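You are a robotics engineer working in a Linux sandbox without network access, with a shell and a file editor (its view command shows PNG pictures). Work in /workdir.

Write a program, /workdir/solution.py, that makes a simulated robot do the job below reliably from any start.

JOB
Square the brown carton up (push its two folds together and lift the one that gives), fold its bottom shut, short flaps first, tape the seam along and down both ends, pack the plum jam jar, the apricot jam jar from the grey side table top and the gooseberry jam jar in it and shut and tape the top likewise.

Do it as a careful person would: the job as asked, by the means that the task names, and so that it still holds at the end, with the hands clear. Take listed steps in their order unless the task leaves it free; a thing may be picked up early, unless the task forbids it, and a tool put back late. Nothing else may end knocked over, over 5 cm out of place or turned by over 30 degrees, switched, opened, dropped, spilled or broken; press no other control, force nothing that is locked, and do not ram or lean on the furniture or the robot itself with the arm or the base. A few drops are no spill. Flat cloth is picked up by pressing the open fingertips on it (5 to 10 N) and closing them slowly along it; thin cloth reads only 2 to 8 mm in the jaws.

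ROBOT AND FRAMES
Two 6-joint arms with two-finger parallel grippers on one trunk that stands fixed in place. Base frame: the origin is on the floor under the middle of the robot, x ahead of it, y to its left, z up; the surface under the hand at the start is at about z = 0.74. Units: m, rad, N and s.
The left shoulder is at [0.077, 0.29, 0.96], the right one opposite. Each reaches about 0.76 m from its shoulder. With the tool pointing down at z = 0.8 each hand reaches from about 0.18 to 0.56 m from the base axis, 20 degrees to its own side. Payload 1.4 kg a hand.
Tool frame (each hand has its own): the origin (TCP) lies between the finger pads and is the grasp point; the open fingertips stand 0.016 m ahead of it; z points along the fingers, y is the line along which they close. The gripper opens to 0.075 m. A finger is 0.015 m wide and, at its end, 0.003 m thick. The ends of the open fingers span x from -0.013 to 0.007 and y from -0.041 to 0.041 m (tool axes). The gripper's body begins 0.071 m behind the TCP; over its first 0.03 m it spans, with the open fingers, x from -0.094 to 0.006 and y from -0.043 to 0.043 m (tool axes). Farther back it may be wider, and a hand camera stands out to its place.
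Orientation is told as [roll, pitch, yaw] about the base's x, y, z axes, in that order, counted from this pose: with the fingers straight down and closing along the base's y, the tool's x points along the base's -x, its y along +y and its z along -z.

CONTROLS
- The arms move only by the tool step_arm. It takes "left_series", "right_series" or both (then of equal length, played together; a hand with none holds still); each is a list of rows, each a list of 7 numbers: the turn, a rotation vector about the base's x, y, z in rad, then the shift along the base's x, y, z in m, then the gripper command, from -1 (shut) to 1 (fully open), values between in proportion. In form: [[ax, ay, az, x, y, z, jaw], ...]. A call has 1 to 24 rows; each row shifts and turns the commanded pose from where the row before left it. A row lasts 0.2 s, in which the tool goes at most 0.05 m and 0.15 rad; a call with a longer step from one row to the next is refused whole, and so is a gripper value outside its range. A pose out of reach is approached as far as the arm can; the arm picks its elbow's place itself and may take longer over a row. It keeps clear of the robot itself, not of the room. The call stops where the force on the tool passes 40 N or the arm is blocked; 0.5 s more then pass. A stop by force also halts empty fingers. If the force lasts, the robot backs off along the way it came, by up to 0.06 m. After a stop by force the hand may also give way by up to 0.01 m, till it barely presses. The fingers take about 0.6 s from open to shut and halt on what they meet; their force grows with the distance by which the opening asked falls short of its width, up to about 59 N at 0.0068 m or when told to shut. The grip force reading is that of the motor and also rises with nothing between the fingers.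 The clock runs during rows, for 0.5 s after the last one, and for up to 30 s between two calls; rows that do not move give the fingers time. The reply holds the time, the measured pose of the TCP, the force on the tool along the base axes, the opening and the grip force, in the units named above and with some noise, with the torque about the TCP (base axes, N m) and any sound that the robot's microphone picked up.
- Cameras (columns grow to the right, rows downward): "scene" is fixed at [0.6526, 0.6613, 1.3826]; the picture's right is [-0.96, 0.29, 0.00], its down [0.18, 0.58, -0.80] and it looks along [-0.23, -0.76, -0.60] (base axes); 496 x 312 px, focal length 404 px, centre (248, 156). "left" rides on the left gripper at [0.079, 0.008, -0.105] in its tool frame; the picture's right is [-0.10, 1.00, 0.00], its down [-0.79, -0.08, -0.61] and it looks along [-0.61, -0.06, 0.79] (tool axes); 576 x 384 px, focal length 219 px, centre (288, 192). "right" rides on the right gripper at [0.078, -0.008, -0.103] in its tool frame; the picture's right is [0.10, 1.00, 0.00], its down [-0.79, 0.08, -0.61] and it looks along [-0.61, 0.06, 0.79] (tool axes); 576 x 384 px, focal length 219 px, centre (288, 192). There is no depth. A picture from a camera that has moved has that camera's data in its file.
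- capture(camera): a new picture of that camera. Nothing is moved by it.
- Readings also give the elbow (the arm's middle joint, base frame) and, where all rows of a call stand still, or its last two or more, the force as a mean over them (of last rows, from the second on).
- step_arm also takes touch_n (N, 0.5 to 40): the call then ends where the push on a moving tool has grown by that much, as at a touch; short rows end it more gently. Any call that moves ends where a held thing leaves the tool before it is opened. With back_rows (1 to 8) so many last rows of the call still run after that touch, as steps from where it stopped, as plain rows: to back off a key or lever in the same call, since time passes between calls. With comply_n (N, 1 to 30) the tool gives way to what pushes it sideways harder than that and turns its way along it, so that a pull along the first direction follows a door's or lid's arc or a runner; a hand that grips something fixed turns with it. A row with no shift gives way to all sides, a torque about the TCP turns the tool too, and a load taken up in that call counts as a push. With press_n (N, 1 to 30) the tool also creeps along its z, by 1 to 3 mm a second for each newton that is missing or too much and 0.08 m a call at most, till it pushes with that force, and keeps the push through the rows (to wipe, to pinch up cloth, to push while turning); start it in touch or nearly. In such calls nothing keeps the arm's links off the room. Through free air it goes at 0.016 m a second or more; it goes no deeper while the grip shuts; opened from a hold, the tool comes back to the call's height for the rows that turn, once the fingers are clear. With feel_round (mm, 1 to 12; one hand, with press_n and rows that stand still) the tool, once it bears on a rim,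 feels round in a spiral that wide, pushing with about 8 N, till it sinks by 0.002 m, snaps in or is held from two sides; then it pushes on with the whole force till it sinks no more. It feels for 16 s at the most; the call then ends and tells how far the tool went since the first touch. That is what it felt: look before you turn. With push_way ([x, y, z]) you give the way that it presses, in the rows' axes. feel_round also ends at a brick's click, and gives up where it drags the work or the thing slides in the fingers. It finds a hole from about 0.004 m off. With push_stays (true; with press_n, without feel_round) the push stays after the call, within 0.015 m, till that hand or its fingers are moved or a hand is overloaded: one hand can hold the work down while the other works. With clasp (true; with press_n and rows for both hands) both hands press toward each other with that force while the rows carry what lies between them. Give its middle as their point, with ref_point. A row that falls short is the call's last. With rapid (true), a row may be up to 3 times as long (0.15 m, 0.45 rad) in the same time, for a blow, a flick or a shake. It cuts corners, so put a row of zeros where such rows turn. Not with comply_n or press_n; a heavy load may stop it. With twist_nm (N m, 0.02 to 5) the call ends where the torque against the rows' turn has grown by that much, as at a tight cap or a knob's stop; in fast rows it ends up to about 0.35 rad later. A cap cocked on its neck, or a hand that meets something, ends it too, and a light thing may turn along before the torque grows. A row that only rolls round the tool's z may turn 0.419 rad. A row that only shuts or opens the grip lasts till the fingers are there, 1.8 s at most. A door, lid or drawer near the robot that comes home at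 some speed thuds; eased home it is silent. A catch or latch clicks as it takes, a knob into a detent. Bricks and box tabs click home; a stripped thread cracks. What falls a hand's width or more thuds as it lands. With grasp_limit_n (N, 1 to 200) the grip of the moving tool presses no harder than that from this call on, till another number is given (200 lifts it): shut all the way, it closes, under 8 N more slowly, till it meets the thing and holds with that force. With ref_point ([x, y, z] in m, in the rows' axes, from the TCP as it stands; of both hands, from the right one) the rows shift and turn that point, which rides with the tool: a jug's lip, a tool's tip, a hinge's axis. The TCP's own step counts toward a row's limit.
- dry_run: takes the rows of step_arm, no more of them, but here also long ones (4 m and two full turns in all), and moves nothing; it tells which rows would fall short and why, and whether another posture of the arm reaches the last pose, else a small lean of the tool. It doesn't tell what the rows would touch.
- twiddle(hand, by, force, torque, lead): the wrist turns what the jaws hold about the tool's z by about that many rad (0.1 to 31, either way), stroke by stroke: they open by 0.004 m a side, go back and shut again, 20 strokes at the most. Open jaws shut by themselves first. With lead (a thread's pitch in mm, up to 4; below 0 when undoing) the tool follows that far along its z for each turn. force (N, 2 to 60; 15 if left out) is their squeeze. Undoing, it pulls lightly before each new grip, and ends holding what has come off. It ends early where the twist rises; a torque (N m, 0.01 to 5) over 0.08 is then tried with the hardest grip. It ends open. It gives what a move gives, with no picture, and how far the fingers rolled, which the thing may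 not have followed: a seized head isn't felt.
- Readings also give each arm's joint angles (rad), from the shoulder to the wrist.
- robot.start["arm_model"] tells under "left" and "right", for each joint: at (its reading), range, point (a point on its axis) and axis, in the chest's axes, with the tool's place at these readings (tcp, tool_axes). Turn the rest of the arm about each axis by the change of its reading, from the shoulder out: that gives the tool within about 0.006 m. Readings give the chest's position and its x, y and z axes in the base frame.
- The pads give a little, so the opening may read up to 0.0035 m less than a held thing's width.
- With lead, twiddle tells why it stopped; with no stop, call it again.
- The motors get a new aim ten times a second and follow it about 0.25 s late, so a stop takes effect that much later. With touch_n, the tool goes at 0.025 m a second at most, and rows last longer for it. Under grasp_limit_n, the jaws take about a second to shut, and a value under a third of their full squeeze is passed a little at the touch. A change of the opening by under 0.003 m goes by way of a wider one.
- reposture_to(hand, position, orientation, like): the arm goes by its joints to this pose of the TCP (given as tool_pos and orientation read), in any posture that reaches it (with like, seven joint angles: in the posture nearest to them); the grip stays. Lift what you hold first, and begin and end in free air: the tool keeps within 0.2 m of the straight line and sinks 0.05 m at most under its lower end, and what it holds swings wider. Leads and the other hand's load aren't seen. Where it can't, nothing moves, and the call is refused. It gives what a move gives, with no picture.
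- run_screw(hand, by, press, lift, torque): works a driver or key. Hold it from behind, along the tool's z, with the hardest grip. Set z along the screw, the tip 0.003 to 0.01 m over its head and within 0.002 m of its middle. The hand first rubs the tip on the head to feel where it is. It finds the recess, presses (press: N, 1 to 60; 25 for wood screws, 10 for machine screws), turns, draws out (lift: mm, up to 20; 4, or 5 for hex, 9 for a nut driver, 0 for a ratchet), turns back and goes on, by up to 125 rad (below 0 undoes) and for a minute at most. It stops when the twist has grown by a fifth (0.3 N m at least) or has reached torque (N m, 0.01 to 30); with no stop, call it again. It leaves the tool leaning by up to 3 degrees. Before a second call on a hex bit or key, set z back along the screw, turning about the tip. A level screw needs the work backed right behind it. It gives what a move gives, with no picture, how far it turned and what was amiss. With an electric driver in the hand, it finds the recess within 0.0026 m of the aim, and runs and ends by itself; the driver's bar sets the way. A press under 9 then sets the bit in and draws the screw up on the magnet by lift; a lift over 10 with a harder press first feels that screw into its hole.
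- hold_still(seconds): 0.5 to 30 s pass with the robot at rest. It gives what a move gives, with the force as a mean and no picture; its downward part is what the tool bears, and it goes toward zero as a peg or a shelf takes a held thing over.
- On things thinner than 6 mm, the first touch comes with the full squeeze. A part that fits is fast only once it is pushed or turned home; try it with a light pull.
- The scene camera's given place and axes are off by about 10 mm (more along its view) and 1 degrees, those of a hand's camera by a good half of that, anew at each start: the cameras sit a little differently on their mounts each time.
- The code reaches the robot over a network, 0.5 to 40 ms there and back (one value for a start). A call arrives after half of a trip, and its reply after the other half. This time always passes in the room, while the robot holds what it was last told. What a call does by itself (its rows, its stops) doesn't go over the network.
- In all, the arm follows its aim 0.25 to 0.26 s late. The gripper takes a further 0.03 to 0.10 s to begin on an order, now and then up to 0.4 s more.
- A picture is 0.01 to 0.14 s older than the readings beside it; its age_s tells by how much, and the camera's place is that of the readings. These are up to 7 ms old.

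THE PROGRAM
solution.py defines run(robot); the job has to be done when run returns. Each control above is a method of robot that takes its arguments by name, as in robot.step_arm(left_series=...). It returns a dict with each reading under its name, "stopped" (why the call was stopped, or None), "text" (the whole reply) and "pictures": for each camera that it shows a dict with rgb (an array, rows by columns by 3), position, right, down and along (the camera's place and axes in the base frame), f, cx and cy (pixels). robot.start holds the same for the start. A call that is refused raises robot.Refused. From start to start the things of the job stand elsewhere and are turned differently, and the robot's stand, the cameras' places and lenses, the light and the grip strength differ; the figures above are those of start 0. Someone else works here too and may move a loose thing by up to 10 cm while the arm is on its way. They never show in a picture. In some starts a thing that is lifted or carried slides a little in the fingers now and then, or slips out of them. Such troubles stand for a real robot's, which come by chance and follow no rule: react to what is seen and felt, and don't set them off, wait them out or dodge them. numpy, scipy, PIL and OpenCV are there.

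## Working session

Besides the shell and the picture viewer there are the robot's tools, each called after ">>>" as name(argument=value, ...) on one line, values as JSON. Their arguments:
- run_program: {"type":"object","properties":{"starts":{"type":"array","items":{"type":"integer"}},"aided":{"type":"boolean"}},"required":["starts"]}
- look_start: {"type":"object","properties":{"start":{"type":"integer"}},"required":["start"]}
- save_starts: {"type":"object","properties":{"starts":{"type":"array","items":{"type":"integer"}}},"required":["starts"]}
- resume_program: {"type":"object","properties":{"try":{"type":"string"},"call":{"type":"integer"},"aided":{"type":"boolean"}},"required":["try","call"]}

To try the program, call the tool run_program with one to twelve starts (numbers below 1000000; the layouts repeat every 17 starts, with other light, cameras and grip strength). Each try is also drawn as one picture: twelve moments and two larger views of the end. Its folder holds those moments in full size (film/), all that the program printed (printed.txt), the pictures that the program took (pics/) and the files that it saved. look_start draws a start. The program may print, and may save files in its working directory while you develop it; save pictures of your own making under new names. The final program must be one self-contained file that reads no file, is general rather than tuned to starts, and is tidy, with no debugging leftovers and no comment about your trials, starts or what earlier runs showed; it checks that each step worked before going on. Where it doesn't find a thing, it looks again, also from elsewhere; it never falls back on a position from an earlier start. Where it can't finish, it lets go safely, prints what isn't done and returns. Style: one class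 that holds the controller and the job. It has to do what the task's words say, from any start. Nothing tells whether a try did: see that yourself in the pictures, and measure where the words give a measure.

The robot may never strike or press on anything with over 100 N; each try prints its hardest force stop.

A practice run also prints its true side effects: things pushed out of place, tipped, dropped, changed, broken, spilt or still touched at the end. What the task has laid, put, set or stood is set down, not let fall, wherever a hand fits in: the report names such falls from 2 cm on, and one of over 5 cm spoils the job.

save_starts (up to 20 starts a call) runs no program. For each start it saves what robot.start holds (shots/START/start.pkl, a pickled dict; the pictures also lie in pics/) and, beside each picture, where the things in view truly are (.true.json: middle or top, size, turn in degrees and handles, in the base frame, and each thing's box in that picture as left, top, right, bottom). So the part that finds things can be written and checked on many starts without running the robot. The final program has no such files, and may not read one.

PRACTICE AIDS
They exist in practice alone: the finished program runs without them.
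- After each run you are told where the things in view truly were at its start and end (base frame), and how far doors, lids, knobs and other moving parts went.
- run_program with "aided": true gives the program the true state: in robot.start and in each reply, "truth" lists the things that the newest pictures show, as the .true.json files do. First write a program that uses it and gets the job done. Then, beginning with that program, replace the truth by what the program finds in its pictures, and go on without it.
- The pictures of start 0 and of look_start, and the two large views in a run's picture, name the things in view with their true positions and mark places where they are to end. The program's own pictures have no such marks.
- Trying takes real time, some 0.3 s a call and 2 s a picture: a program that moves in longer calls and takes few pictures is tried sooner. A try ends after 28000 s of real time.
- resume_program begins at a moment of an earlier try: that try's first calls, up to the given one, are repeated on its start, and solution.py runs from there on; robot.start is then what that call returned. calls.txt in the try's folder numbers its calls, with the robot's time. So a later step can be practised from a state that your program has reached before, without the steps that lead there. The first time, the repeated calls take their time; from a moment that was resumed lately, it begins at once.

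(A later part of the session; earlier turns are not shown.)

View /workdir/v/s0_right.png

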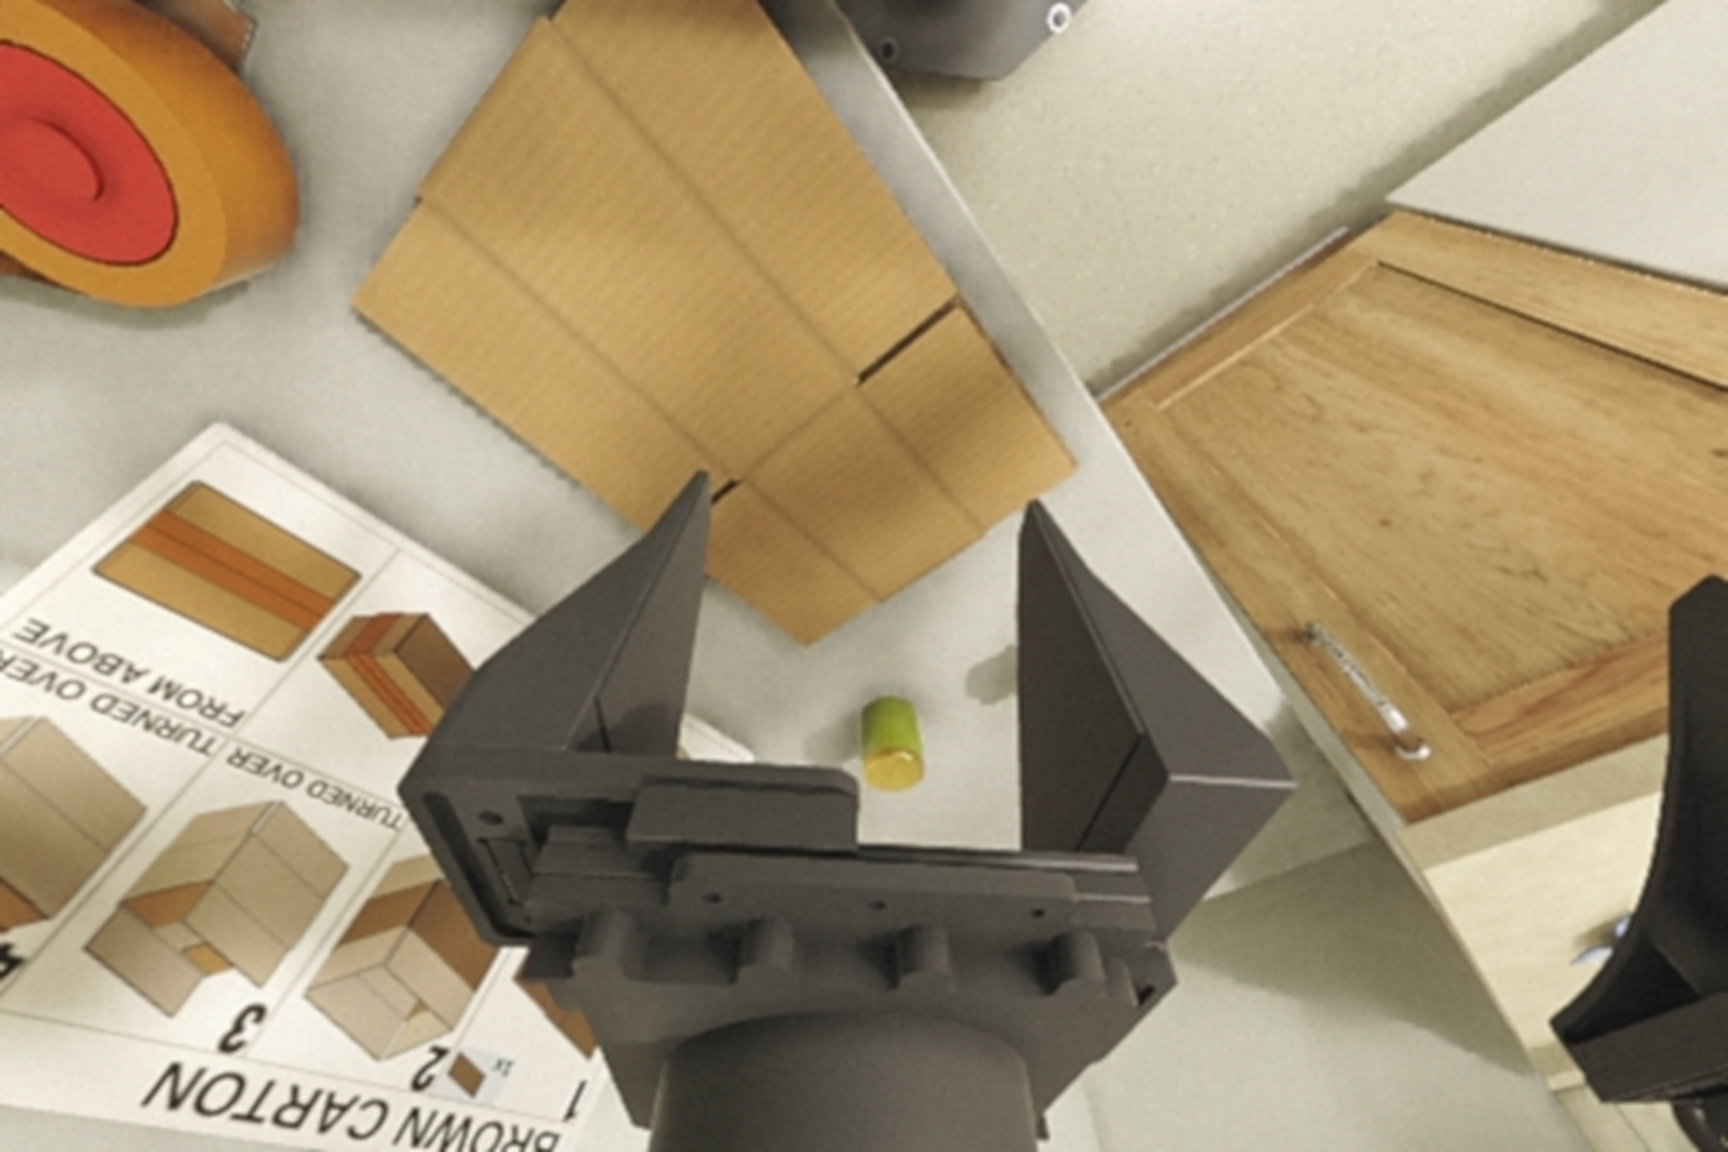

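```bash
cd /workdir; cat > solution.py <<'E'
import numpy as np, os, sys, time
from scipy.spatial.transform import Rotation as Rot
from PIL import Image
R0=np.diag([-1.,1.,-1.])
def rpy(r,p,y): return Rot.from_euler('xyz',[r,p,y]).as_matrix()@R0
def pose(r,h): return np.array(r[h+'_tool_pos']), rpy(*r[h+'_orientation'])
def run(robot):
    print(os.getcwd(), sys.version)
    s=robot.start
    print([ (k) for k in s.keys()])
    for t in s.get('truth',[]): print(t)
    r=robot.step_arm(right_series=[[0,0,0,0,0,0,1]]*2)
    print(r['text']); print(r.keys(), r['pictures'].keys())
    p,R=pose(r,'right')
    def go(p1,R1,jaw=1):
        nonlocal p,R
        d=np.array(p1)-p; rv=Rot.from_matrix(R1@R.T).as_rotvec()
        n=int(np.ceil(max(np.linalg.norm(d)/0.03,np.linalg.norm(rv)/0.12,1)))
        r=robot.step_arm(right_series=[list(rv/n)+list(d/n)+[jaw]]*n)
        p,R=np.array(p1,float),R1
        pm,Rm=pose(r,'right')
        print('t',r['t'],'err',np.round(pm-p,4),np.round(Rot.from_matrix(Rm@R.T).as_rotvec(),3),r['right_ft_force'],r['stopped'])
        return r
    go([0.33,-0.42,0.92],rpy(0,0,0))
    robot.capture(camera='right')
    go([0.33,-0.48,0.87],rpy(0,0,-0.7))
    r=robot.capture(camera='right'); print(r['text'])
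    robot.capture(camera='scene')
    go([0.38,-0.52,0.84],rpy(0,0,-0.7))
    robot.capture(camera='right')
    go([0.28,-0.40,0.88],rpy(0,0,-0.7))
    robot.capture(camera='right')
    go([0.40,-0.22,0.90],rpy(0,-0.3,-0.78))
    robot.capture(camera='right')
    for i in range(4):
        r=go(p,R)
    print(robot.dry_run(right_series=[[0,0,0,0.5,0,0,1]])['text'])
E
```

```text
(no output)
```

>>> run_program(starts=[0], aided=true)

```text
start 0: the program ran to its end; ended at 14 s after 17 calls; force stops 0; side effects: none; picture: runs/002_start0/film.png
truly, at the start (base frame, m): brown carton middle [0.425, -0.12, 0.742], turned -135.0 degrees; plum jam jar middle [0.693, 0.174, 0.771], turned -81.0 degrees; brown carton inside top [0.395, -0.09, 0.813], turned -135.0 degrees; apricot jam jar middle [0.568, 0.063, 0.771], turned 64.0 degrees; gooseberry jam jar middle [0.657, -0.061, 0.771], turned 150.0 degrees; brown carton back bottom flap middle [0.267, -0.159, 0.751], turned to 0.0 degrees (shut 90.0, open 0.0); brown carton back wall middle [0.326, -0.218, 0.751], turned to 178.0 degrees (shut 90.0, open 0.0); brown carton front bottom flap middle [0.366, -0.06, 0.742], turned to 0.0 degrees (shut 90.0, open 0.0); brown carton left bottom flap middle [0.39, -0.042, 0.748], turned to 0.0 degrees (shut 90.0, open 0.0); brown carton left wall middle [0.446, -0.099, 0.748], turned to 2.0 degrees (shut 90.0, open 0.0); brown carton back top flap middle [0.385, -0.278, 0.751], turned to 0.0 degrees (shut 90.0, open 0.0); brown carton front top flap middle [0.484, -0.179, 0.742], turned to 0.0 degrees (shut 90.0, open 0.0); brown carton left top flap middle [0.503, -0.155, 0.748], turned to 0.0 degrees (shut 90.0, open 0.0); red tape gun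 middle [0.247, -0.416, 0.769], turned -40.0 degrees; carton leaflet middle [0.632, -0.392, 0.873], turned -135.0 degrees
truly, at the end (base frame, m): brown carton middle [0.425, -0.12, 0.742], turned -135.0 degrees; plum jam jar middle [0.693, 0.174, 0.771], turned -81.0 degrees; brown carton inside top [0.395, -0.09, 0.813], turned -135.0 degrees; apricot jam jar middle [0.568, 0.063, 0.771], turned 64.0 degrees; gooseberry jam jar middle [0.657, -0.061, 0.771], turned 150.0 degrees; brown carton back top flap middle [0.385, -0.278, 0.751], turned to 0.0 degrees (shut 90.0, open 0.0); brown carton back wall middle [0.326, -0.218, 0.751], turned to 178.0 degrees (shut 90.0, open 0.0); brown carton front top flap middle [0.484, -0.179, 0.742], turned to 0.0 degrees (shut 90.0, open 0.0); brown carton left top flap middle [0.503, -0.155, 0.748], turned to 0.0 degrees (shut 90.0, open 0.0); brown carton left wall middle [0.446, -0.099, 0.748], turned to 2.0 degrees (shut 90.0, open 0.0); brown carton back bottom flap middle [0.267, -0.159, 0.751], turned to 0.0 degrees (shut 90.0, open 0.0); brown carton front bottom flap middle [0.366, -0.06, 0.742], turned to 0.0 degrees (shut 90.0, open 0.0); brown carton left bottom flap middle [0.39, -0.042, 0.748], turned to 0.0 degrees (shut 90.0, open 0.0); red tape gun middle [0.247, -0.416, 0.769], turned -40.0 degrees; carton leaflet middle [0.634, -0.394, 0.873], turned -134.0 degrees
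truly, parts that move: brown carton back bottom flap turns from 90 (shut) to 0 (open) degrees: 0 at the start, 0 to 0 on the way, 0 at the end; brown carton back wall turns from 90 (shut) to 0 (open) degrees: 178 at the start, 178 to 178 on the way, 178 at the end; brown carton front bottom flap turns from 90 (shut) to 0 (open) degrees: 0 at the start, 0 to 0 on the way, 0 at the end; brown carton left bottom flap turns from 90 (shut) to 0 (open) degrees: 0 at the start, 0 to 0 on the way, 0 at the end; brown carton left wall turns from 90 (shut) to 0 (open) degrees: 2 at the start, 2 to 2 on the way, 2 at the end; brown carton back top flap turns from 90 (shut) to 0 (open) degrees: 0 at the start, 0 to 0 on the way, 0 at the end; brown carton front top flap turns from 90 (shut) to 0 (open) degrees: 0 at the start, 0 to 0 on the way, 0 at the end; brown carton left top flap turns from 90 (shut) to 0 (open) degrees: 0 at the start, 0 to 0 on the way, 0 at the end
.307, 0.125, 0.058], 'yaw': -40.0, 'tilt': 0, 'foot_top_z': [0.74, 0.798], 'handles': [[0.164, -0.369, 0.769]]}
{'name': 'carton leaflet', 'centre': [0.632, -0.392, 0.873], 'size': [0.42, 0.193, 0.265], 'yaw': -135.0, 'tilt': 0, 'foot_top_z': [0.74, 1.005]}
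t: 1.0
left_tool_pos: [0.3118, 0.1201, 1.0039]
left_orientation: [-0.009, -0.002, 0.0]
left_ft_force: [-0.2, -0.1, 0.3]
left_mean force: [0.24, 0.09, 0.12]
left_wrist_torque: [-0.03, 0.02, 0.02]
left_width: 0.075
left_grip_force: 0.0
left_joint angles: [0.543, 0.286, 0.0, 1.401, 1.447, 1.564, 0.543]
left_elbow: [0.141, 0.251, 1.213]
right_tool_pos: [0.3084, -0.1268, 0.9889]
right_orientation: [0.007, 0.0, 0.004]
right_ft_force: [0.2, -0.5, -0.3]
right_mean force: [-0.03, -0.23, -0.26]
right_wrist_torque: [0.01, 0.01, -0.01]
right_width: 0.075
right_grip_force: 0.0
right_joint angles: [0.532, 0.257, 0.0, 1.499, 1.381, 1.564, 0.529]
right_elbow: [0.1351, -0.256, 1.215]
right joints allow a turn about the tool's z of: [1.571, -2.793]
chest position: [0.0001, 0.0, 0.9598]
chest axes: [[1.0, 0.0, 0.0], [0.0, 1.0, 0.0], [0.0, 0.0, 1.0]]
dict_keys(['stopped', 'text', 't', 'left_tool_pos', 'left_orientation', 'left_ft_force', 'left_mean force', 'left_wrist_torque', 'left_width', 'left_grip_force', 'left_joint angles', 'left_elbow', 'right_tool_pos', 'right_orientation', 'right_ft_force', 'right_mean force', 'right_wrist_torque', 'right_width', 'right_grip_force', 'right_joint angles', 'right_elbow', "right joints allow a turn about the tool's z of", 'chest position', 'chest axes', 'truth', 'pictures']) dict_keys([])
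t 3.7 err [ 0.0008 -0.0012 -0.0017] [-0.005  0.003 -0.003] [-6.6, 4.1, -2.3] None
t 5.5 err [0.0004 0.0001 0.0015] [-0.004 -0.002  0.007] [-1.9, 1.4, 2.7] None
taken
t 6.7 err [-0.0027  0.0013  0.0036] [-0.008 -0.009  0.004] [-8.4, 4.9, 0.8] None
t 8.5 err [ 0.0022 -0.0043 -0.002 ] [-0.002 -0.005  0.003] [4.8, -3.9, 0.4] None
t 10.7 err [ 0.001  -0.0018  0.0026] [ 0.003 -0.002  0.001] [-4.3, -2.4, -1.3] None
t 11.5 err [ 0.0011 -0.0018  0.0028] [ 0.003 -0.001  0.002] [-1.7, -0.6, -0.1] None
t 12.2 err [ 0.0011 -0.0018  0.0028] [ 0.003 -0.001  0.001] [-1.9, -1.1, -0.3] None
t 12.9 err [ 0.0011 -0.0018  0.0028] [ 0.003 -0.001  0.001] [-1.3, -0.8, 0.8] None
t 13.7 err [ 0.0012 -0.0018  0.0028] [ 0.003 -0.001  0.001] [-1.8, 0.2, -0.5] None
right hand would fall short: row 1 (row 1: joint 4 at its end (1 is at the shoulder); short by 0.326 m and 0.0 rad; no clear posture reaches the last pose from here)
```

```bash
cd /workdir; ls -R runs/002_start0 | head -50; head -c 600 runs/002_start0/printed.txt; cat runs/002_start0/calls.txt | cut -c1-200 | head -20
cat > mont.py <<'E'
import sys
from PIL import Image, ImageDraw
def mont(files,out,cols=2,scale=1.0,crop=None):
    ims=[Image.open(f).convert('RGB') for f in files]
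    if crop: ims=[i.crop(crop) for i in ims]
    ims=[i.resize((int(i.width*scale),int(i.height*scale)),Image.LANCZOS) for i in ims]
    w=max(i.width for i in ims);h=max(i.height for i in ims)
    rows=(len(ims)+cols-1)//cols
    W=Image.new('RGB',(w*cols,h*rows))
    for k,i in enumerate(ims):
        ImageDraw.Draw(i).text((3,3),files[k].split('/')[-1],fill=(255,0,255))
        W.paste(i,((k%cols)*w,(k//cols)*h))
    W.save(out)
if __name__=='__main__':
    crop=None
    a=sys.argv[1:]
    if a[0].startswith('crop='): crop=tuple(int(x) for x in a.pop(0)[5:].split(','))
    mont(a[2:],'v/m.png',int(a[0]),float(a[1]),crop)
E
python3 mont.py 2 1.5 $(ls runs/002_start0/pics/*right.png | tail -5 | head -4)
```

```text
runs/002_start0:
calls.txt
film
film.png
pics
printed.txt
solution.py

runs/002_start0/film:
00_0s.png
01_0s.png
02_6s.png
03_6s.png
04_6s.png
05_6s.png
06_6s.png
07_11s.png
08_11s.png
09_11s.png
10_14s.png
11_14s.png

runs/002_start0/pics:
000_left.json
000_left.png
000_right.json
000_right.png
000_scene.json
000_scene.png
003_right.json
003_right.png
006_right.json
006_right.png
007_scene.json
007_scene.png
009_right.json
009_right.png
011_right.json
011_right.png
014_right.json
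014_right.png
/workdir/runs/002_start0 3.13.15 (main, Aug  5 2026, 12:25:43) [GCC 15.3.0]
['stopped', 'text', 't', 'left_tool_pos', 'left_orientation', 'left_ft_force', 'left_wrist_torque', 'left_width', 'left_grip_force', 'left_joint angles', 'left_elbow', 'right_tool_pos', 'right_orientation', 'right_ft_force', 'right_wrist_torque', 'right_width', 'right_grip_force', 'right_joint angles', 'right_elbow', 'chest position', 'chest axes', 'truth', 'pictures', 'arm_model']
{'name': 'brown carton', 'centre': [0.425, -0.12, 0.742], 'size': [0.2, 0.096, 0.004], 'yaw': -135.0, 'tilt': 0, 'foot_top_z': [0.74, 0.7431 1.0 s step_arm
2 3.7 s step_arm
3 3.7 s capture
4 5.5 s step_arm
5 5.5 s capture
6 5.6 s capture
7 6.7 s step_arm
8 6.7 s capture
9 8.5 s step_arm
10 8.5 s capture
11 10.7 s step_arm
12 10.7 s capture
13 11.5 s step_arm
14 12.2 s step_arm
15 12.9 s step_arm
16 13.7 s step_arm
17 13.7 s dry_run
```

View /workdir/v/m.png

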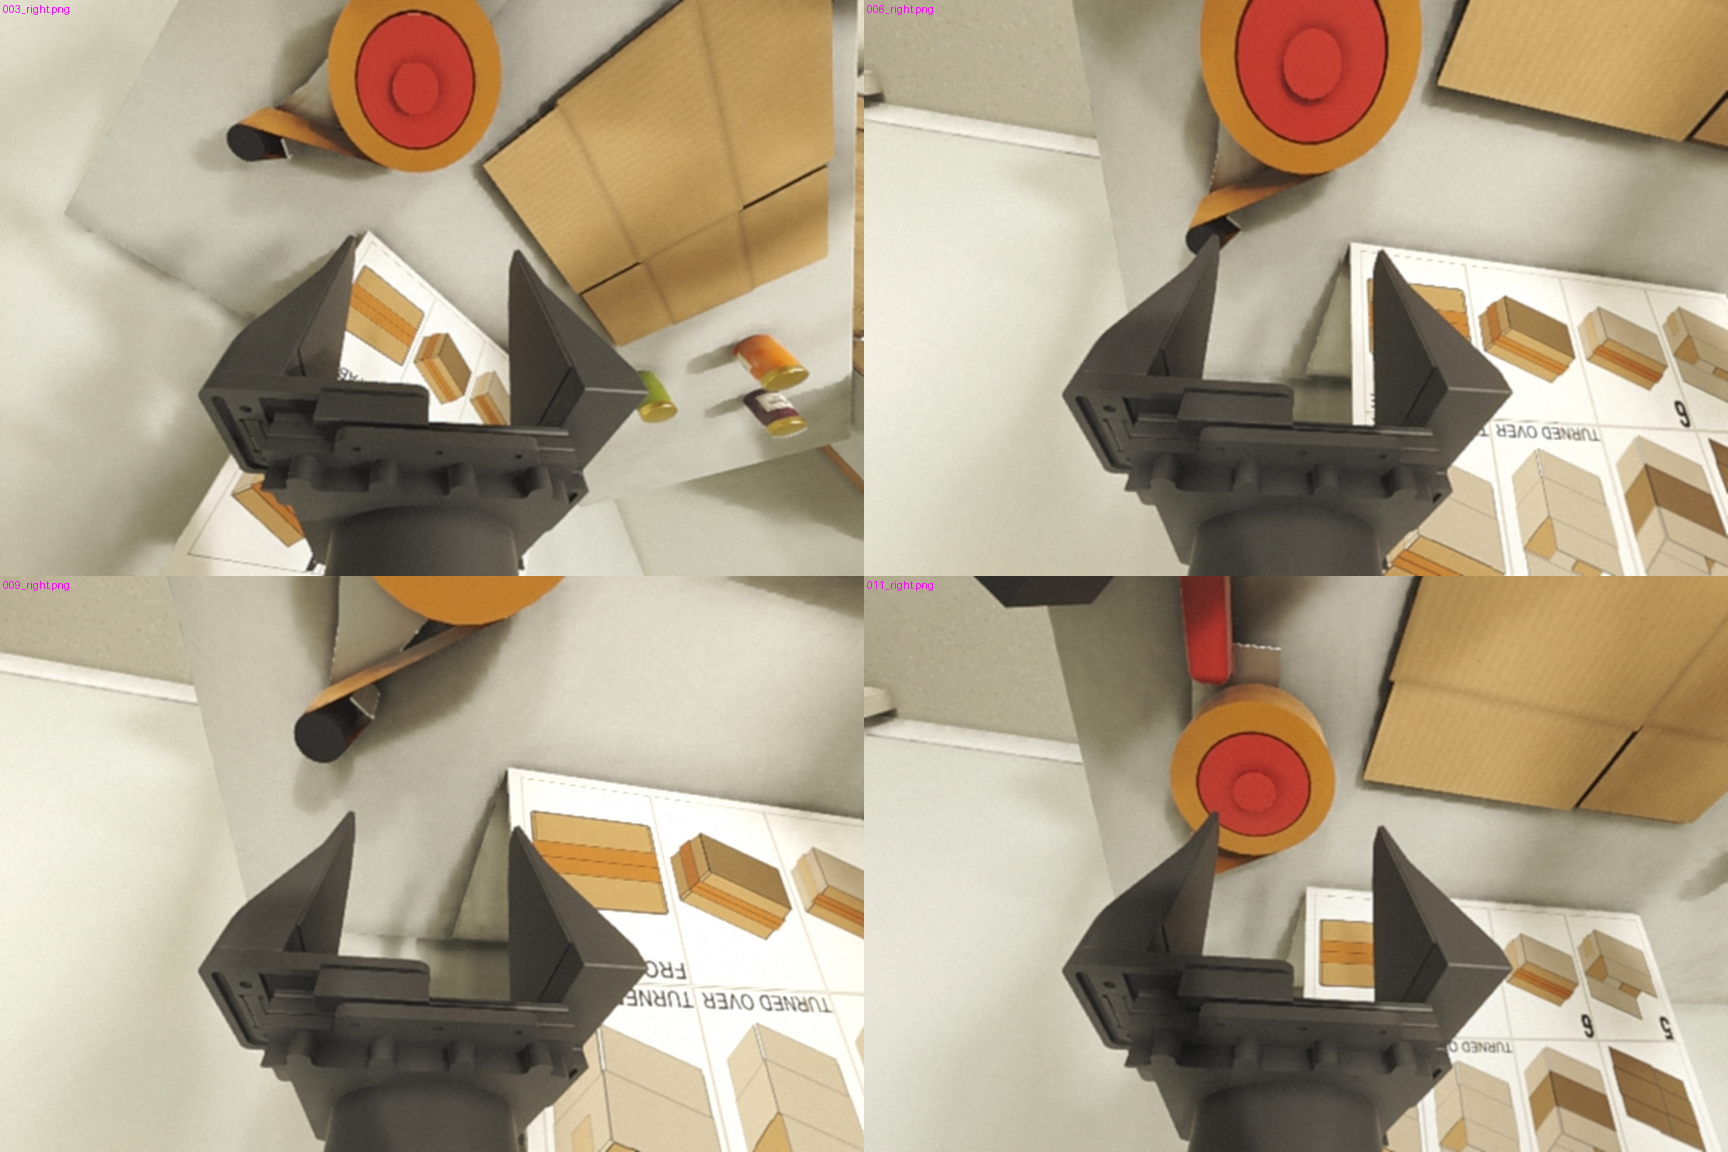

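```bash
cd /workdir; python3 mont.py crop=240,220,440,312 1 6 shots/2/pics/000_scene.png; cp v/m.png v/a.png; python3 mont.py crop=130,0,330,150 2 4.5 runs/002_start0/pics/003_right.png runs/002_start0/pics/009_right.png; cp v/m.png v/b.png; python3 -c "
from PIL import Image
a=Image.open('v/a.png');b=Image.open('v/b.png')
W=Image.new('RGB',(max(a.width,b.width),a.height+b.height));W.paste(a,(0,0));W.paste(b,(0,a.height));W.save('v/m.png')"; python3 -c "
from PIL import Image
print(Image.open('runs/002_start0/film.png').size, Image.open('runs/002_start0/film/11_14s.png').size)"
```

```text
(1280, 1000) (640, 400)
```

View /workdir/v/m.png

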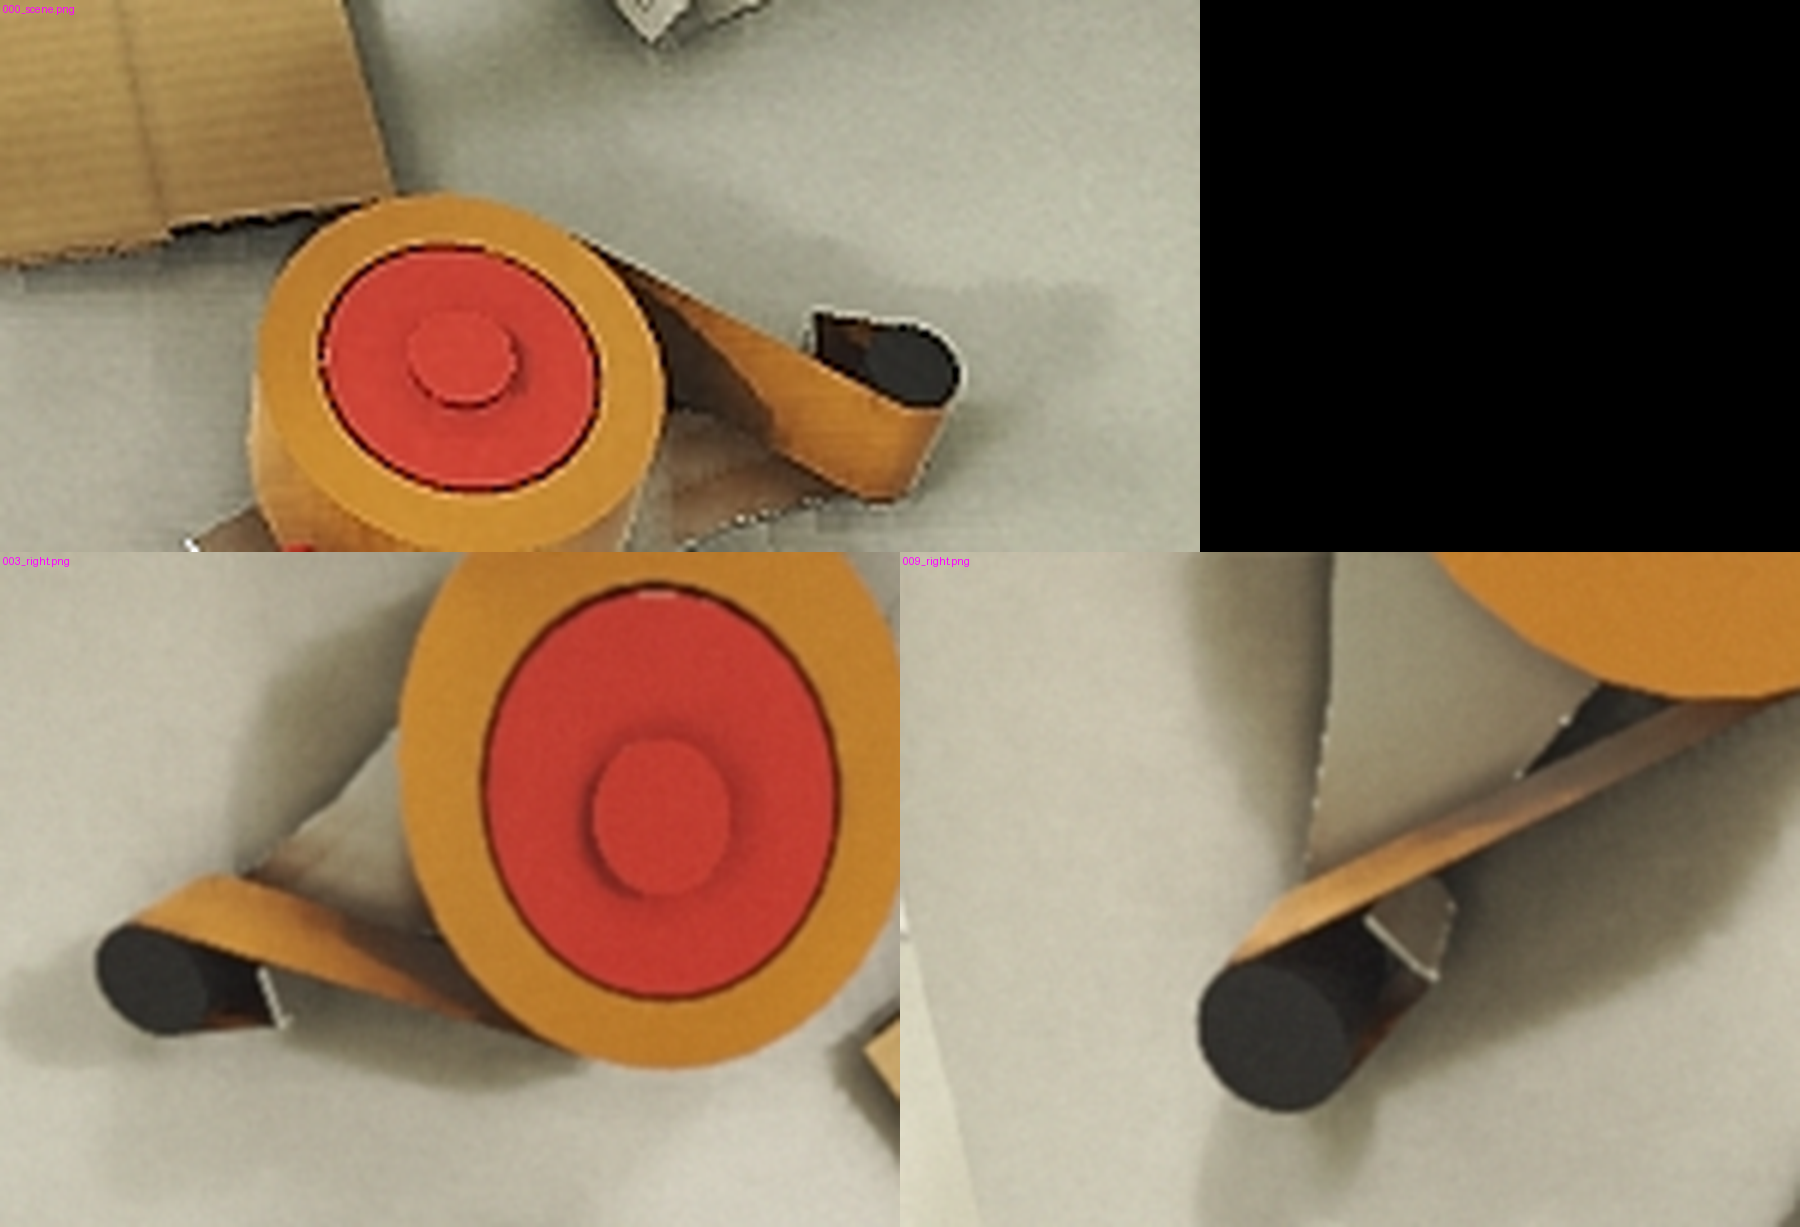

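View /workdir/runs/002_start0/film.png

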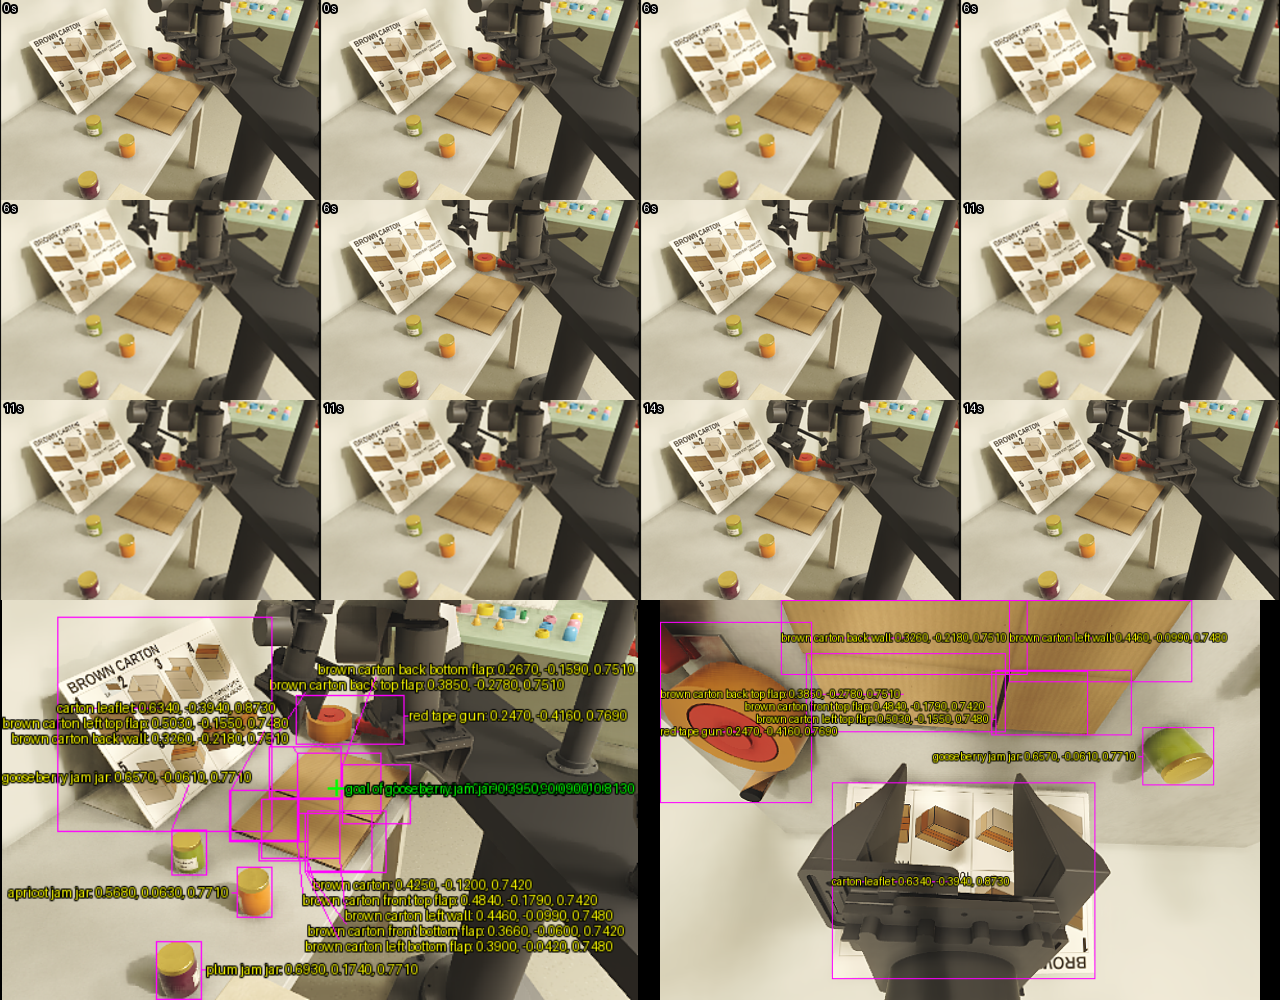

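```bash
cd /workdir; cat > lib.py <<'E'
import numpy as np, json, pickle
from scipy.spatial.transform import Rotation as Rot
np.set_printoptions(precision=4,suppress=True,linewidth=160)
R0=np.diag([-1.,1.,-1.]); UP=np.array([0,0,1.])
def A(*a): return np.array(a,float)
def unit(v): v=np.asarray(v,float); return v/np.linalg.norm(v)
def rot(axis,a): return Rot.from_rotvec(unit(axis)*a).as_matrix()
def rv(R): return Rot.from_matrix(R).as_rotvec()
def rpy(r,p,y): return Rot.from_euler('xyz',[r,p,y]).as_matrix()@R0
def frame(z,x=None,y=None):
    z=unit(z)
    if x is not None:
        x=unit(np.asarray(x)-z*np.dot(x,z)); y=np.cross(z,x)
    else:
        y=unit(np.asarray(y)-z*np.dot(y,z)); x=np.cross(y,z)
    return np.column_stack([x,y,z])
class Kin:
    def __init__(s,m,chest):
        k=[0,1,3,4,5,6]
        s.q0=np.array(m['at'])[k]; s.rng=np.array(m['range'])[k]; s.pt=np.array(m['point'])[k]+chest; s.ax=np.array([unit(m['axis'][i]) for i in k])
        s.p0=np.array(m['tcp'])+chest; s.R0=np.array(m['tool_axes']).T
        s.base=s.pt[0].copy(); s.base[2]=s.pt[1][2]; s.sg=s.ax[0][2]
    def fk(s,q,links=False):
        R=np.eye(3);t=np.zeros(3);P=[]
        for i in range(6):
            P.append(R@s.pt[i]+t)
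            Ri=rot(s.ax[i],q[i]-s.q0[i]); t=R@(s.pt[i]-Ri@s.pt[i])+t; R=R@Ri
        return (R@s.p0+t,R@s.R0,P) if links else (R@s.p0+t,R@s.R0)
E
python3 - <<'E'
from lib import *
s=pickle.load(open('shots/0/start.pkl','rb'))
for h in ['left','right']:
    k=Kin(s['arm_model'][h],np.array(s['chest position']))
    for q in ([0,0,np.pi/2,np.pi/2,np.pi/2,0],[0,0,np.pi/2,0,np.pi/2,0],[0,0,np.pi/2,0,1,0],[0,0,np.pi/2,0,np.pi/2,0.5],[0.3,0.2,1,0,np.pi/2,0]):
        p,R,P=k.fk(q,True); print(h,q,'\n',p,R.T.round(3).tolist(),np.array(P).round(4).tolist())
E
MUJOCO_GL=osmesa python3 -c "
import mujoco
m=mujoco.MjModel.from_xml_string('<mujoco><worldbody><light pos=\"0 0 2\"/><geom size=\".1\"/></worldbody></mujoco>');d=mujoco.MjData(m);r=mujoco.Renderer(m);mujoco.mj_forward(m,d);r.update_scene(d);print(r.render().shape)" 2>&1 | tail -1
```

```text
left [0, 0, 1.5707963267948966, 1.5707963267948966, 1.5707963267948966, 0] 
 [0.2811 0.3    1.0435] [[-1.0, 0.0, -0.0], [0.0, 1.0, -0.0], [0.0, -0.0, -1.0]] [[0.0601, 0.3, 0.9189], [0.0801, 0.2999, 0.9598], [0.0801, 0.3, 1.2238], [0.3252, 0.3, 1.2838], [0.3646, 0.3, 1.2098], [0.3252, 0.3, 1.1745]]
left [0, 0, 1.5707963267948966, 0, 1.5707963267948966, 0] 
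 [0.5654 0.3    1.2397] [[0.0, 0.0, -1.0], [0.0, 1.0, 0.0], [1.0, -0.0, 0.0]] [[0.0601, 0.3, 0.9189], [0.0801, 0.2999, 0.9598], [0.0801, 0.3, 1.2238], [0.3252, 0.3, 1.2838], [0.3991, 0.3, 1.3232], [0.4345, 0.3, 1.2838]]
left [0, 0, 1.5707963267948966, 0, 1, 0] 
 [0.539  0.2101 1.2397] [[0.0, 0.0, -1.0], [0.54, 0.841, 0.0], [0.841, -0.54, 0.0]] [[0.0601, 0.3, 0.9189], [0.0801, 0.2999, 0.9598], [0.0801, 0.3, 1.2238], [0.3252, 0.3, 1.2838], [0.3991, 0.3, 1.3232], [0.4289, 0.2809, 1.2838]]
left [0, 0, 1.5707963267948966, 0, 1.5707963267948966, 0.5] 
 [0.5654 0.2789 1.2451] [[0.0, -0.479, -0.878], [0.0, 0.878, -0.479], [1.0, -0.0, 0.0]] [[0.0601, 0.3, 0.9189], [0.0801, 0.2999, 0.9598], [0.0801, 0.3, 1.2238], [0.3252, 0.3, 1.2838], [0.3991, 0.3, 1.3232], [0.4345, 0.3, 1.2838]]
left [0.3, 0.2, 1, 0, 1.5707963267948966, 0] 
 [0.5559 0.1466 1.4092] [[0.346, -0.107, -0.932], [0.296, 0.955, 0.0], [0.89, -0.276, 0.362]] [[0.0601, 0.3, 0.9189], [0.0792, 0.294, 0.9598], [0.1293, 0.2786, 1.2185], [0.3267, 0.2175, 1.3632], [0.3789, 0.2014, 1.4268], [0.4241, 0.1874, 1.4028]]
right [0, 0, 1.5707963267948966, 1.5707963267948966, 1.5707963267948966, 0] 
 [ 0.281  -0.3     1.0435] [[-1.0, -0.0, 0.0], [-0.0, 1.0, -0.0], [-0.0, -0.0, -1.0]] [[0.0601, -0.3, 0.9189], [0.0801, -0.2999, 0.9598], [0.0801, -0.3, 1.2238], [0.3251, -0.2999, 1.2838], [0.3646, -0.3001, 1.2098], [0.3251, -0.3, 1.1744]]
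right [0, 0, 1.5707963267948966, 0, 1.5707963267948966, 0] 
 [ 0.5654 -0.3     1.2397] [[-0.0, -0.0, -1.0], [0.0, 1.0, -0.0], [1.0, -0.0, -0.0]] [[0.0601, -0.3, 0.9189], [0.0801, -0.2999, 0.9598], [0.0801, -0.3, 1.2238], [0.3251, -0.2999, 1.2838], [0.3991, -0.3001, 1.3233], [0.4344, -0.3, 1.2837]]
right [0, 0, 1.5707963267948966, 0, 1, 0] 
 [ 0.539  -0.2102  1.2397] [[-0.0, -0.0, -1.0], [-0.54, 0.841, -0.0], [0.841, 0.54, -0.0]] [[0.0601, -0.3, 0.9189], [0.0801, -0.2999, 0.9598], [0.0801, -0.3, 1.2238], [0.3251, -0.2999, 1.2838], [0.3991, -0.3001, 1.3233], [0.4287, -0.2809, 1.2837]]
right [0, 0, 1.5707963267948966, 0, 1.5707963267948966, 0.5] 
 [ 0.5654 -0.2789  1.2451] [[-0.0, 0.479, -0.878], [0.0, 0.878, 0.479], [1.0, -0.0, -0.0]] [[0.0601, -0.3, 0.9189], [0.0801, -0.2999, 0.9598], [0.0801, -0.3, 1.2238], [0.3251, -0.2999, 1.2838], [0.3991, -0.3001, 1.3233], [0.4344, -0.3, 1.2837]]
right [0.3, 0.2, 1, 0, 1.5707963267948966, 0] 
 [ 0.5559 -0.1466  1.4092] [[0.346, 0.107, -0.932], [-0.295, 0.955, -0.0], [0.89, 0.275, 0.362]] [[0.0601, -0.3, 0.9189], [0.0792, -0.294, 0.9598], [0.1293, -0.2786, 1.2186], [0.3267, -0.2175, 1.3632], [0.3789, -0.2014, 1.4268], [0.424, -0.1874, 1.4028]]
AttributeError: 'NoneType' object has no attribute 'glGetError'
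```

```bash
cd /workdir; cat >> lib.py <<'E'

LIM=np.array([[-2.583,3.019],[-1.536,2.059],[0.035,3.054],[-1.536,1.536],[0.035,3.107],[-2.059,2.059]])
SIDE={'left':-1.,'right':1.}
def ik(h,p,R):
    """joint angles and the least margin (rad); margin<0 = unreachable"""
    s=SIDE[h]; w=np.asarray(p)-R@A(0.044,0,0.1663)-A(0.06,-0.3*s,0.96)
    yaw=np.arctan2(w[1],w[0]); c,sn=np.cos(yaw),np.sin(yaw)
    L=np.array([[c,sn,0],[-sn,c,0],[0,0,1]])@R
    q5=np.arccos(np.clip(s*L[1,2],-1,1)); th=np.arctan2(-L[2,2],L[0,2])
    x0=A(-np.sin(th),0,-np.cos(th)); q6=s*np.arctan2(np.cross(x0,L[:,0])@L[:,2],x0@L[:,0])
    r=np.hypot(w[0],w[1])-0.02-0.0739*np.cos(th); z=w[2]+0.0739*np.sin(th); d=np.hypot(r,z)
    l1,l2=0.264,0.25224
    cb=(d*d-l1*l1-l2*l2)/(2*l1*l2); b=np.arccos(np.clip(cb,-1,1))
    q2=np.arctan2(r,z)-np.arctan2(l2*np.sin(b),l1+l2*np.cos(b)); q3=b+0.24017
    q=A(s*yaw,q2,q3,th+np.pi/2-q2-q3,q5,q6)
    m=min((q-LIM[:,0]).min(),(LIM[:,1]-q).min(),(l1+l2-d)*10)
    return q,m
def links(h,q):
    s=SIDE[h]; yaw=s*q[0]; e=A(np.cos(yaw),np.sin(yaw),0); b=A(0.06,-0.3*s,0.96)+0.02*e
    el=b+0.264*(np.sin(q[1])*e+np.cos(q[1])*UP); a=q[1]+q[2]-0.24017
    j4=el+0.25224*(np.sin(a)*e+np.cos(a)*UP); th=q[1]+q[2]+q[3]-np.pi/2
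    return b,el,j4,j4+0.0739*(np.cos(th)*e-np.sin(th)*UP)

class Bot:
    def __init__(s,robot):
        s.robot=robot; s.r=robot.start; s.T={}; s.note(s.r)
        s.cmd={h:s.pose(h) for h in SIDE}; s.jaw={h:float(np.clip(s.r[h+'_width']/0.075*2-1,-1,1)) for h in SIDE}
    def note(s,r):
        if 'left_tool_pos' in r: s.r=r
        for t in r.get('truth',[]): s.T[t['name'].replace('brown carton ','')]=t
        s.seen=[t['name'].replace('brown carton ','') for t in r.get('truth',[])] or getattr(s,'seen',[])
        return r
    def pose(s,h): return np.array(s.r[h+'_tool_pos']),rpy(*s.r[h+'_orientation'])
    def force(s,h): return np.array(s.r[h+'_ft_force'])
    def pic(s,*cams):
        for c in cams: r=s.note(s.robot.capture(camera=c))
        return r['pictures'][c]
    def path(s,step=0.02,turn=0.1,hold=0,log=True,kw={},**hands):
        """hands: list of (p,R,jaw) waypoints, equal count"""
        n=len(next(iter(hands.values()))); rows={h:[] for h in hands}; cur={h:(*s.cmd[h],s.jaw[h]) for h in hands}; poses={h:[] for h in hands}
        for i in range(n):
            tg={}
            for h in hands:
                w=list(hands[h][i])+[None]*3
                tg[h]=tuple(cur[h][k] if w[k] is None else (np.array(w[k],float) if k<2 else w[k]) for k in range(3))
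            m=int(np.ceil(max(max(np.linalg.norm(tg[h][0]-cur[h][0])/step,np.linalg.norm(rv(tg[h][1]@cur[h][1].T))/turn) for h in hands)-1e-6)); m=max(m,1)
            for h in hands:
                d=(tg[h][0]-cur[h][0])/m; a=rv(tg[h][1]@cur[h][1].T)/m
                for j in range(m):
                    rows[h].append([*a,*d,tg[h][2]]); poses[h].append((cur[h][0]+d*(j+1),Rot.from_rotvec(a*(j+1)).as_matrix()@cur[h][1]))
                cur[h]=tg[h]
        for h in hands:
            rows[h]+=[[0]*6+[cur[h][2]]]*hold; poses[h]+=[cur[h][:2]]*hold
            ms=[ik(h,*P) for P in poses[h]]; k=int(np.argmin([m[1] for m in ms]))
            if ms[k][1]<0: print('!! unreachable',h,k,len(ms),ms[k])
        N=len(rows[h])
        for a in range(0,N,24):
            r=s.note(s.robot.step_arm(**{h+'_series':[[float(x) for x in w] for w in rows[h][a:a+24]] for h in hands},**kw))
            for h in hands: s.cmd[h]=poses[h][min(a+24,N)-1]; s.jaw[h]=cur[h][2]
            if r['stopped']:
                print('STOP',r['stopped'])
                for h in hands: s.cmd[h]=s.pose(h)
                break
        if log: s.show(*hands)
        return r
    def show(s,*hands):
        o='t%.1f'%s.r['t']
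        for h in hands:
            p,R=s.pose(h)
            o+=' | %s p%s e%s r%s F%s w%.4f'%(h[0],p.round(3),((p-s.cmd[h][0])*1000).round(1),(rv(R@s.cmd[h][1].T)*57.3).round(1),s.force(h),s.r[h+'_width'])
        for l in s.r['text'].split('\n'):
            if 'sound' in l or 'heard' in l: o+=' '+l
        print(o)
    def go(s,h,p=None,R=None,jaw=None,**k): return s.path(**{h:[(p,R,jaw)]},**k)
    def by(s,h,d,jaw=None,**k): return s.go(h,s.cmd[h][0]+np.array(d),None,jaw,**k)
    def wait(s,t): return s.note(s.robot.hold_still(seconds=t))
    def angles(s):
        o={n.replace('bottom','b').replace('top','t').replace(' flap',''):s.T[n]['now'] for n in sorted(s.seen) if 'now' in s.T[n]}
        print('  ',o,'inside',s.T['inside']['top'],s.T['inside']['yaw'])
E
python3 - <<'E'
from lib import *
s=pickle.load(open('shots/0/start.pkl','rb'))
for h in ['left','right']:
    k=Kin(s['arm_model'][h],np.array(s['chest position']))
    q=A(0.3,0.5,1.2,0.4,1.0,0.7); p,R=k.fk(q); print(ik(h,p,R))
E
cat > solution.py <<'E'
import sys; sys.path.insert(0,'/workdir')
from lib import *
def run(robot):
    b=Bot(robot)
    # look at the right hand with the left camera
    b.path(right=[(A(0.47,-0.04,0.93),rpy(0,0,0),-1)],left=[(A(0.40,0.10,0.90),frame(A(0.5,-0.5,-0.4),x=A(0,-1,0)),1)])
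    b.pic('left','scene')
    b.go('right',R=rpy(0,0,-0.8)); b.pic('left','scene')
    b.go('right',jaw=1,hold=3); b.pic('left','scene')
    b.go('right',R=rpy(0,0,0.8),jaw=-1); b.pic('left','scene','right')
E
```

```text
(array([0.3   , 0.5004, 1.2004, 0.3991, 0.9999, 0.6999]), np.float64(0.5833166076691582))
(array([0.2999, 0.5002, 1.2009, 0.399 , 0.9999, 0.6999]), np.float64(0.5838682020164493))
```

```bash
cd /workdir; cat > solution.py <<'E'
import sys; sys.path.insert(0,'/workdir')
from lib import *
def run(robot):
    b=Bot(robot)
    b.path(right=[(A(0.42,-0.12,0.90),rpy(0,0,0),-1)],left=[(A(0.42,0.03,0.92),frame(A(0.15,-1,-0.05),x=A(0,0,-1)),1)])
    b.pic('left')
    b.go('right',R=rpy(0,0,-0.8)); b.pic('left')
    b.go('right',R=rpy(0,0,-1.4)); b.pic('left')
    b.go('right',jaw=1,hold=3); b.pic('left')
    b.go('right',R=rpy(0,0,1.5),jaw=-1); b.pic('left','right')
    b.go('right',jaw=1,hold=3); b.pic('left')
E
```

```text
(no output)
```

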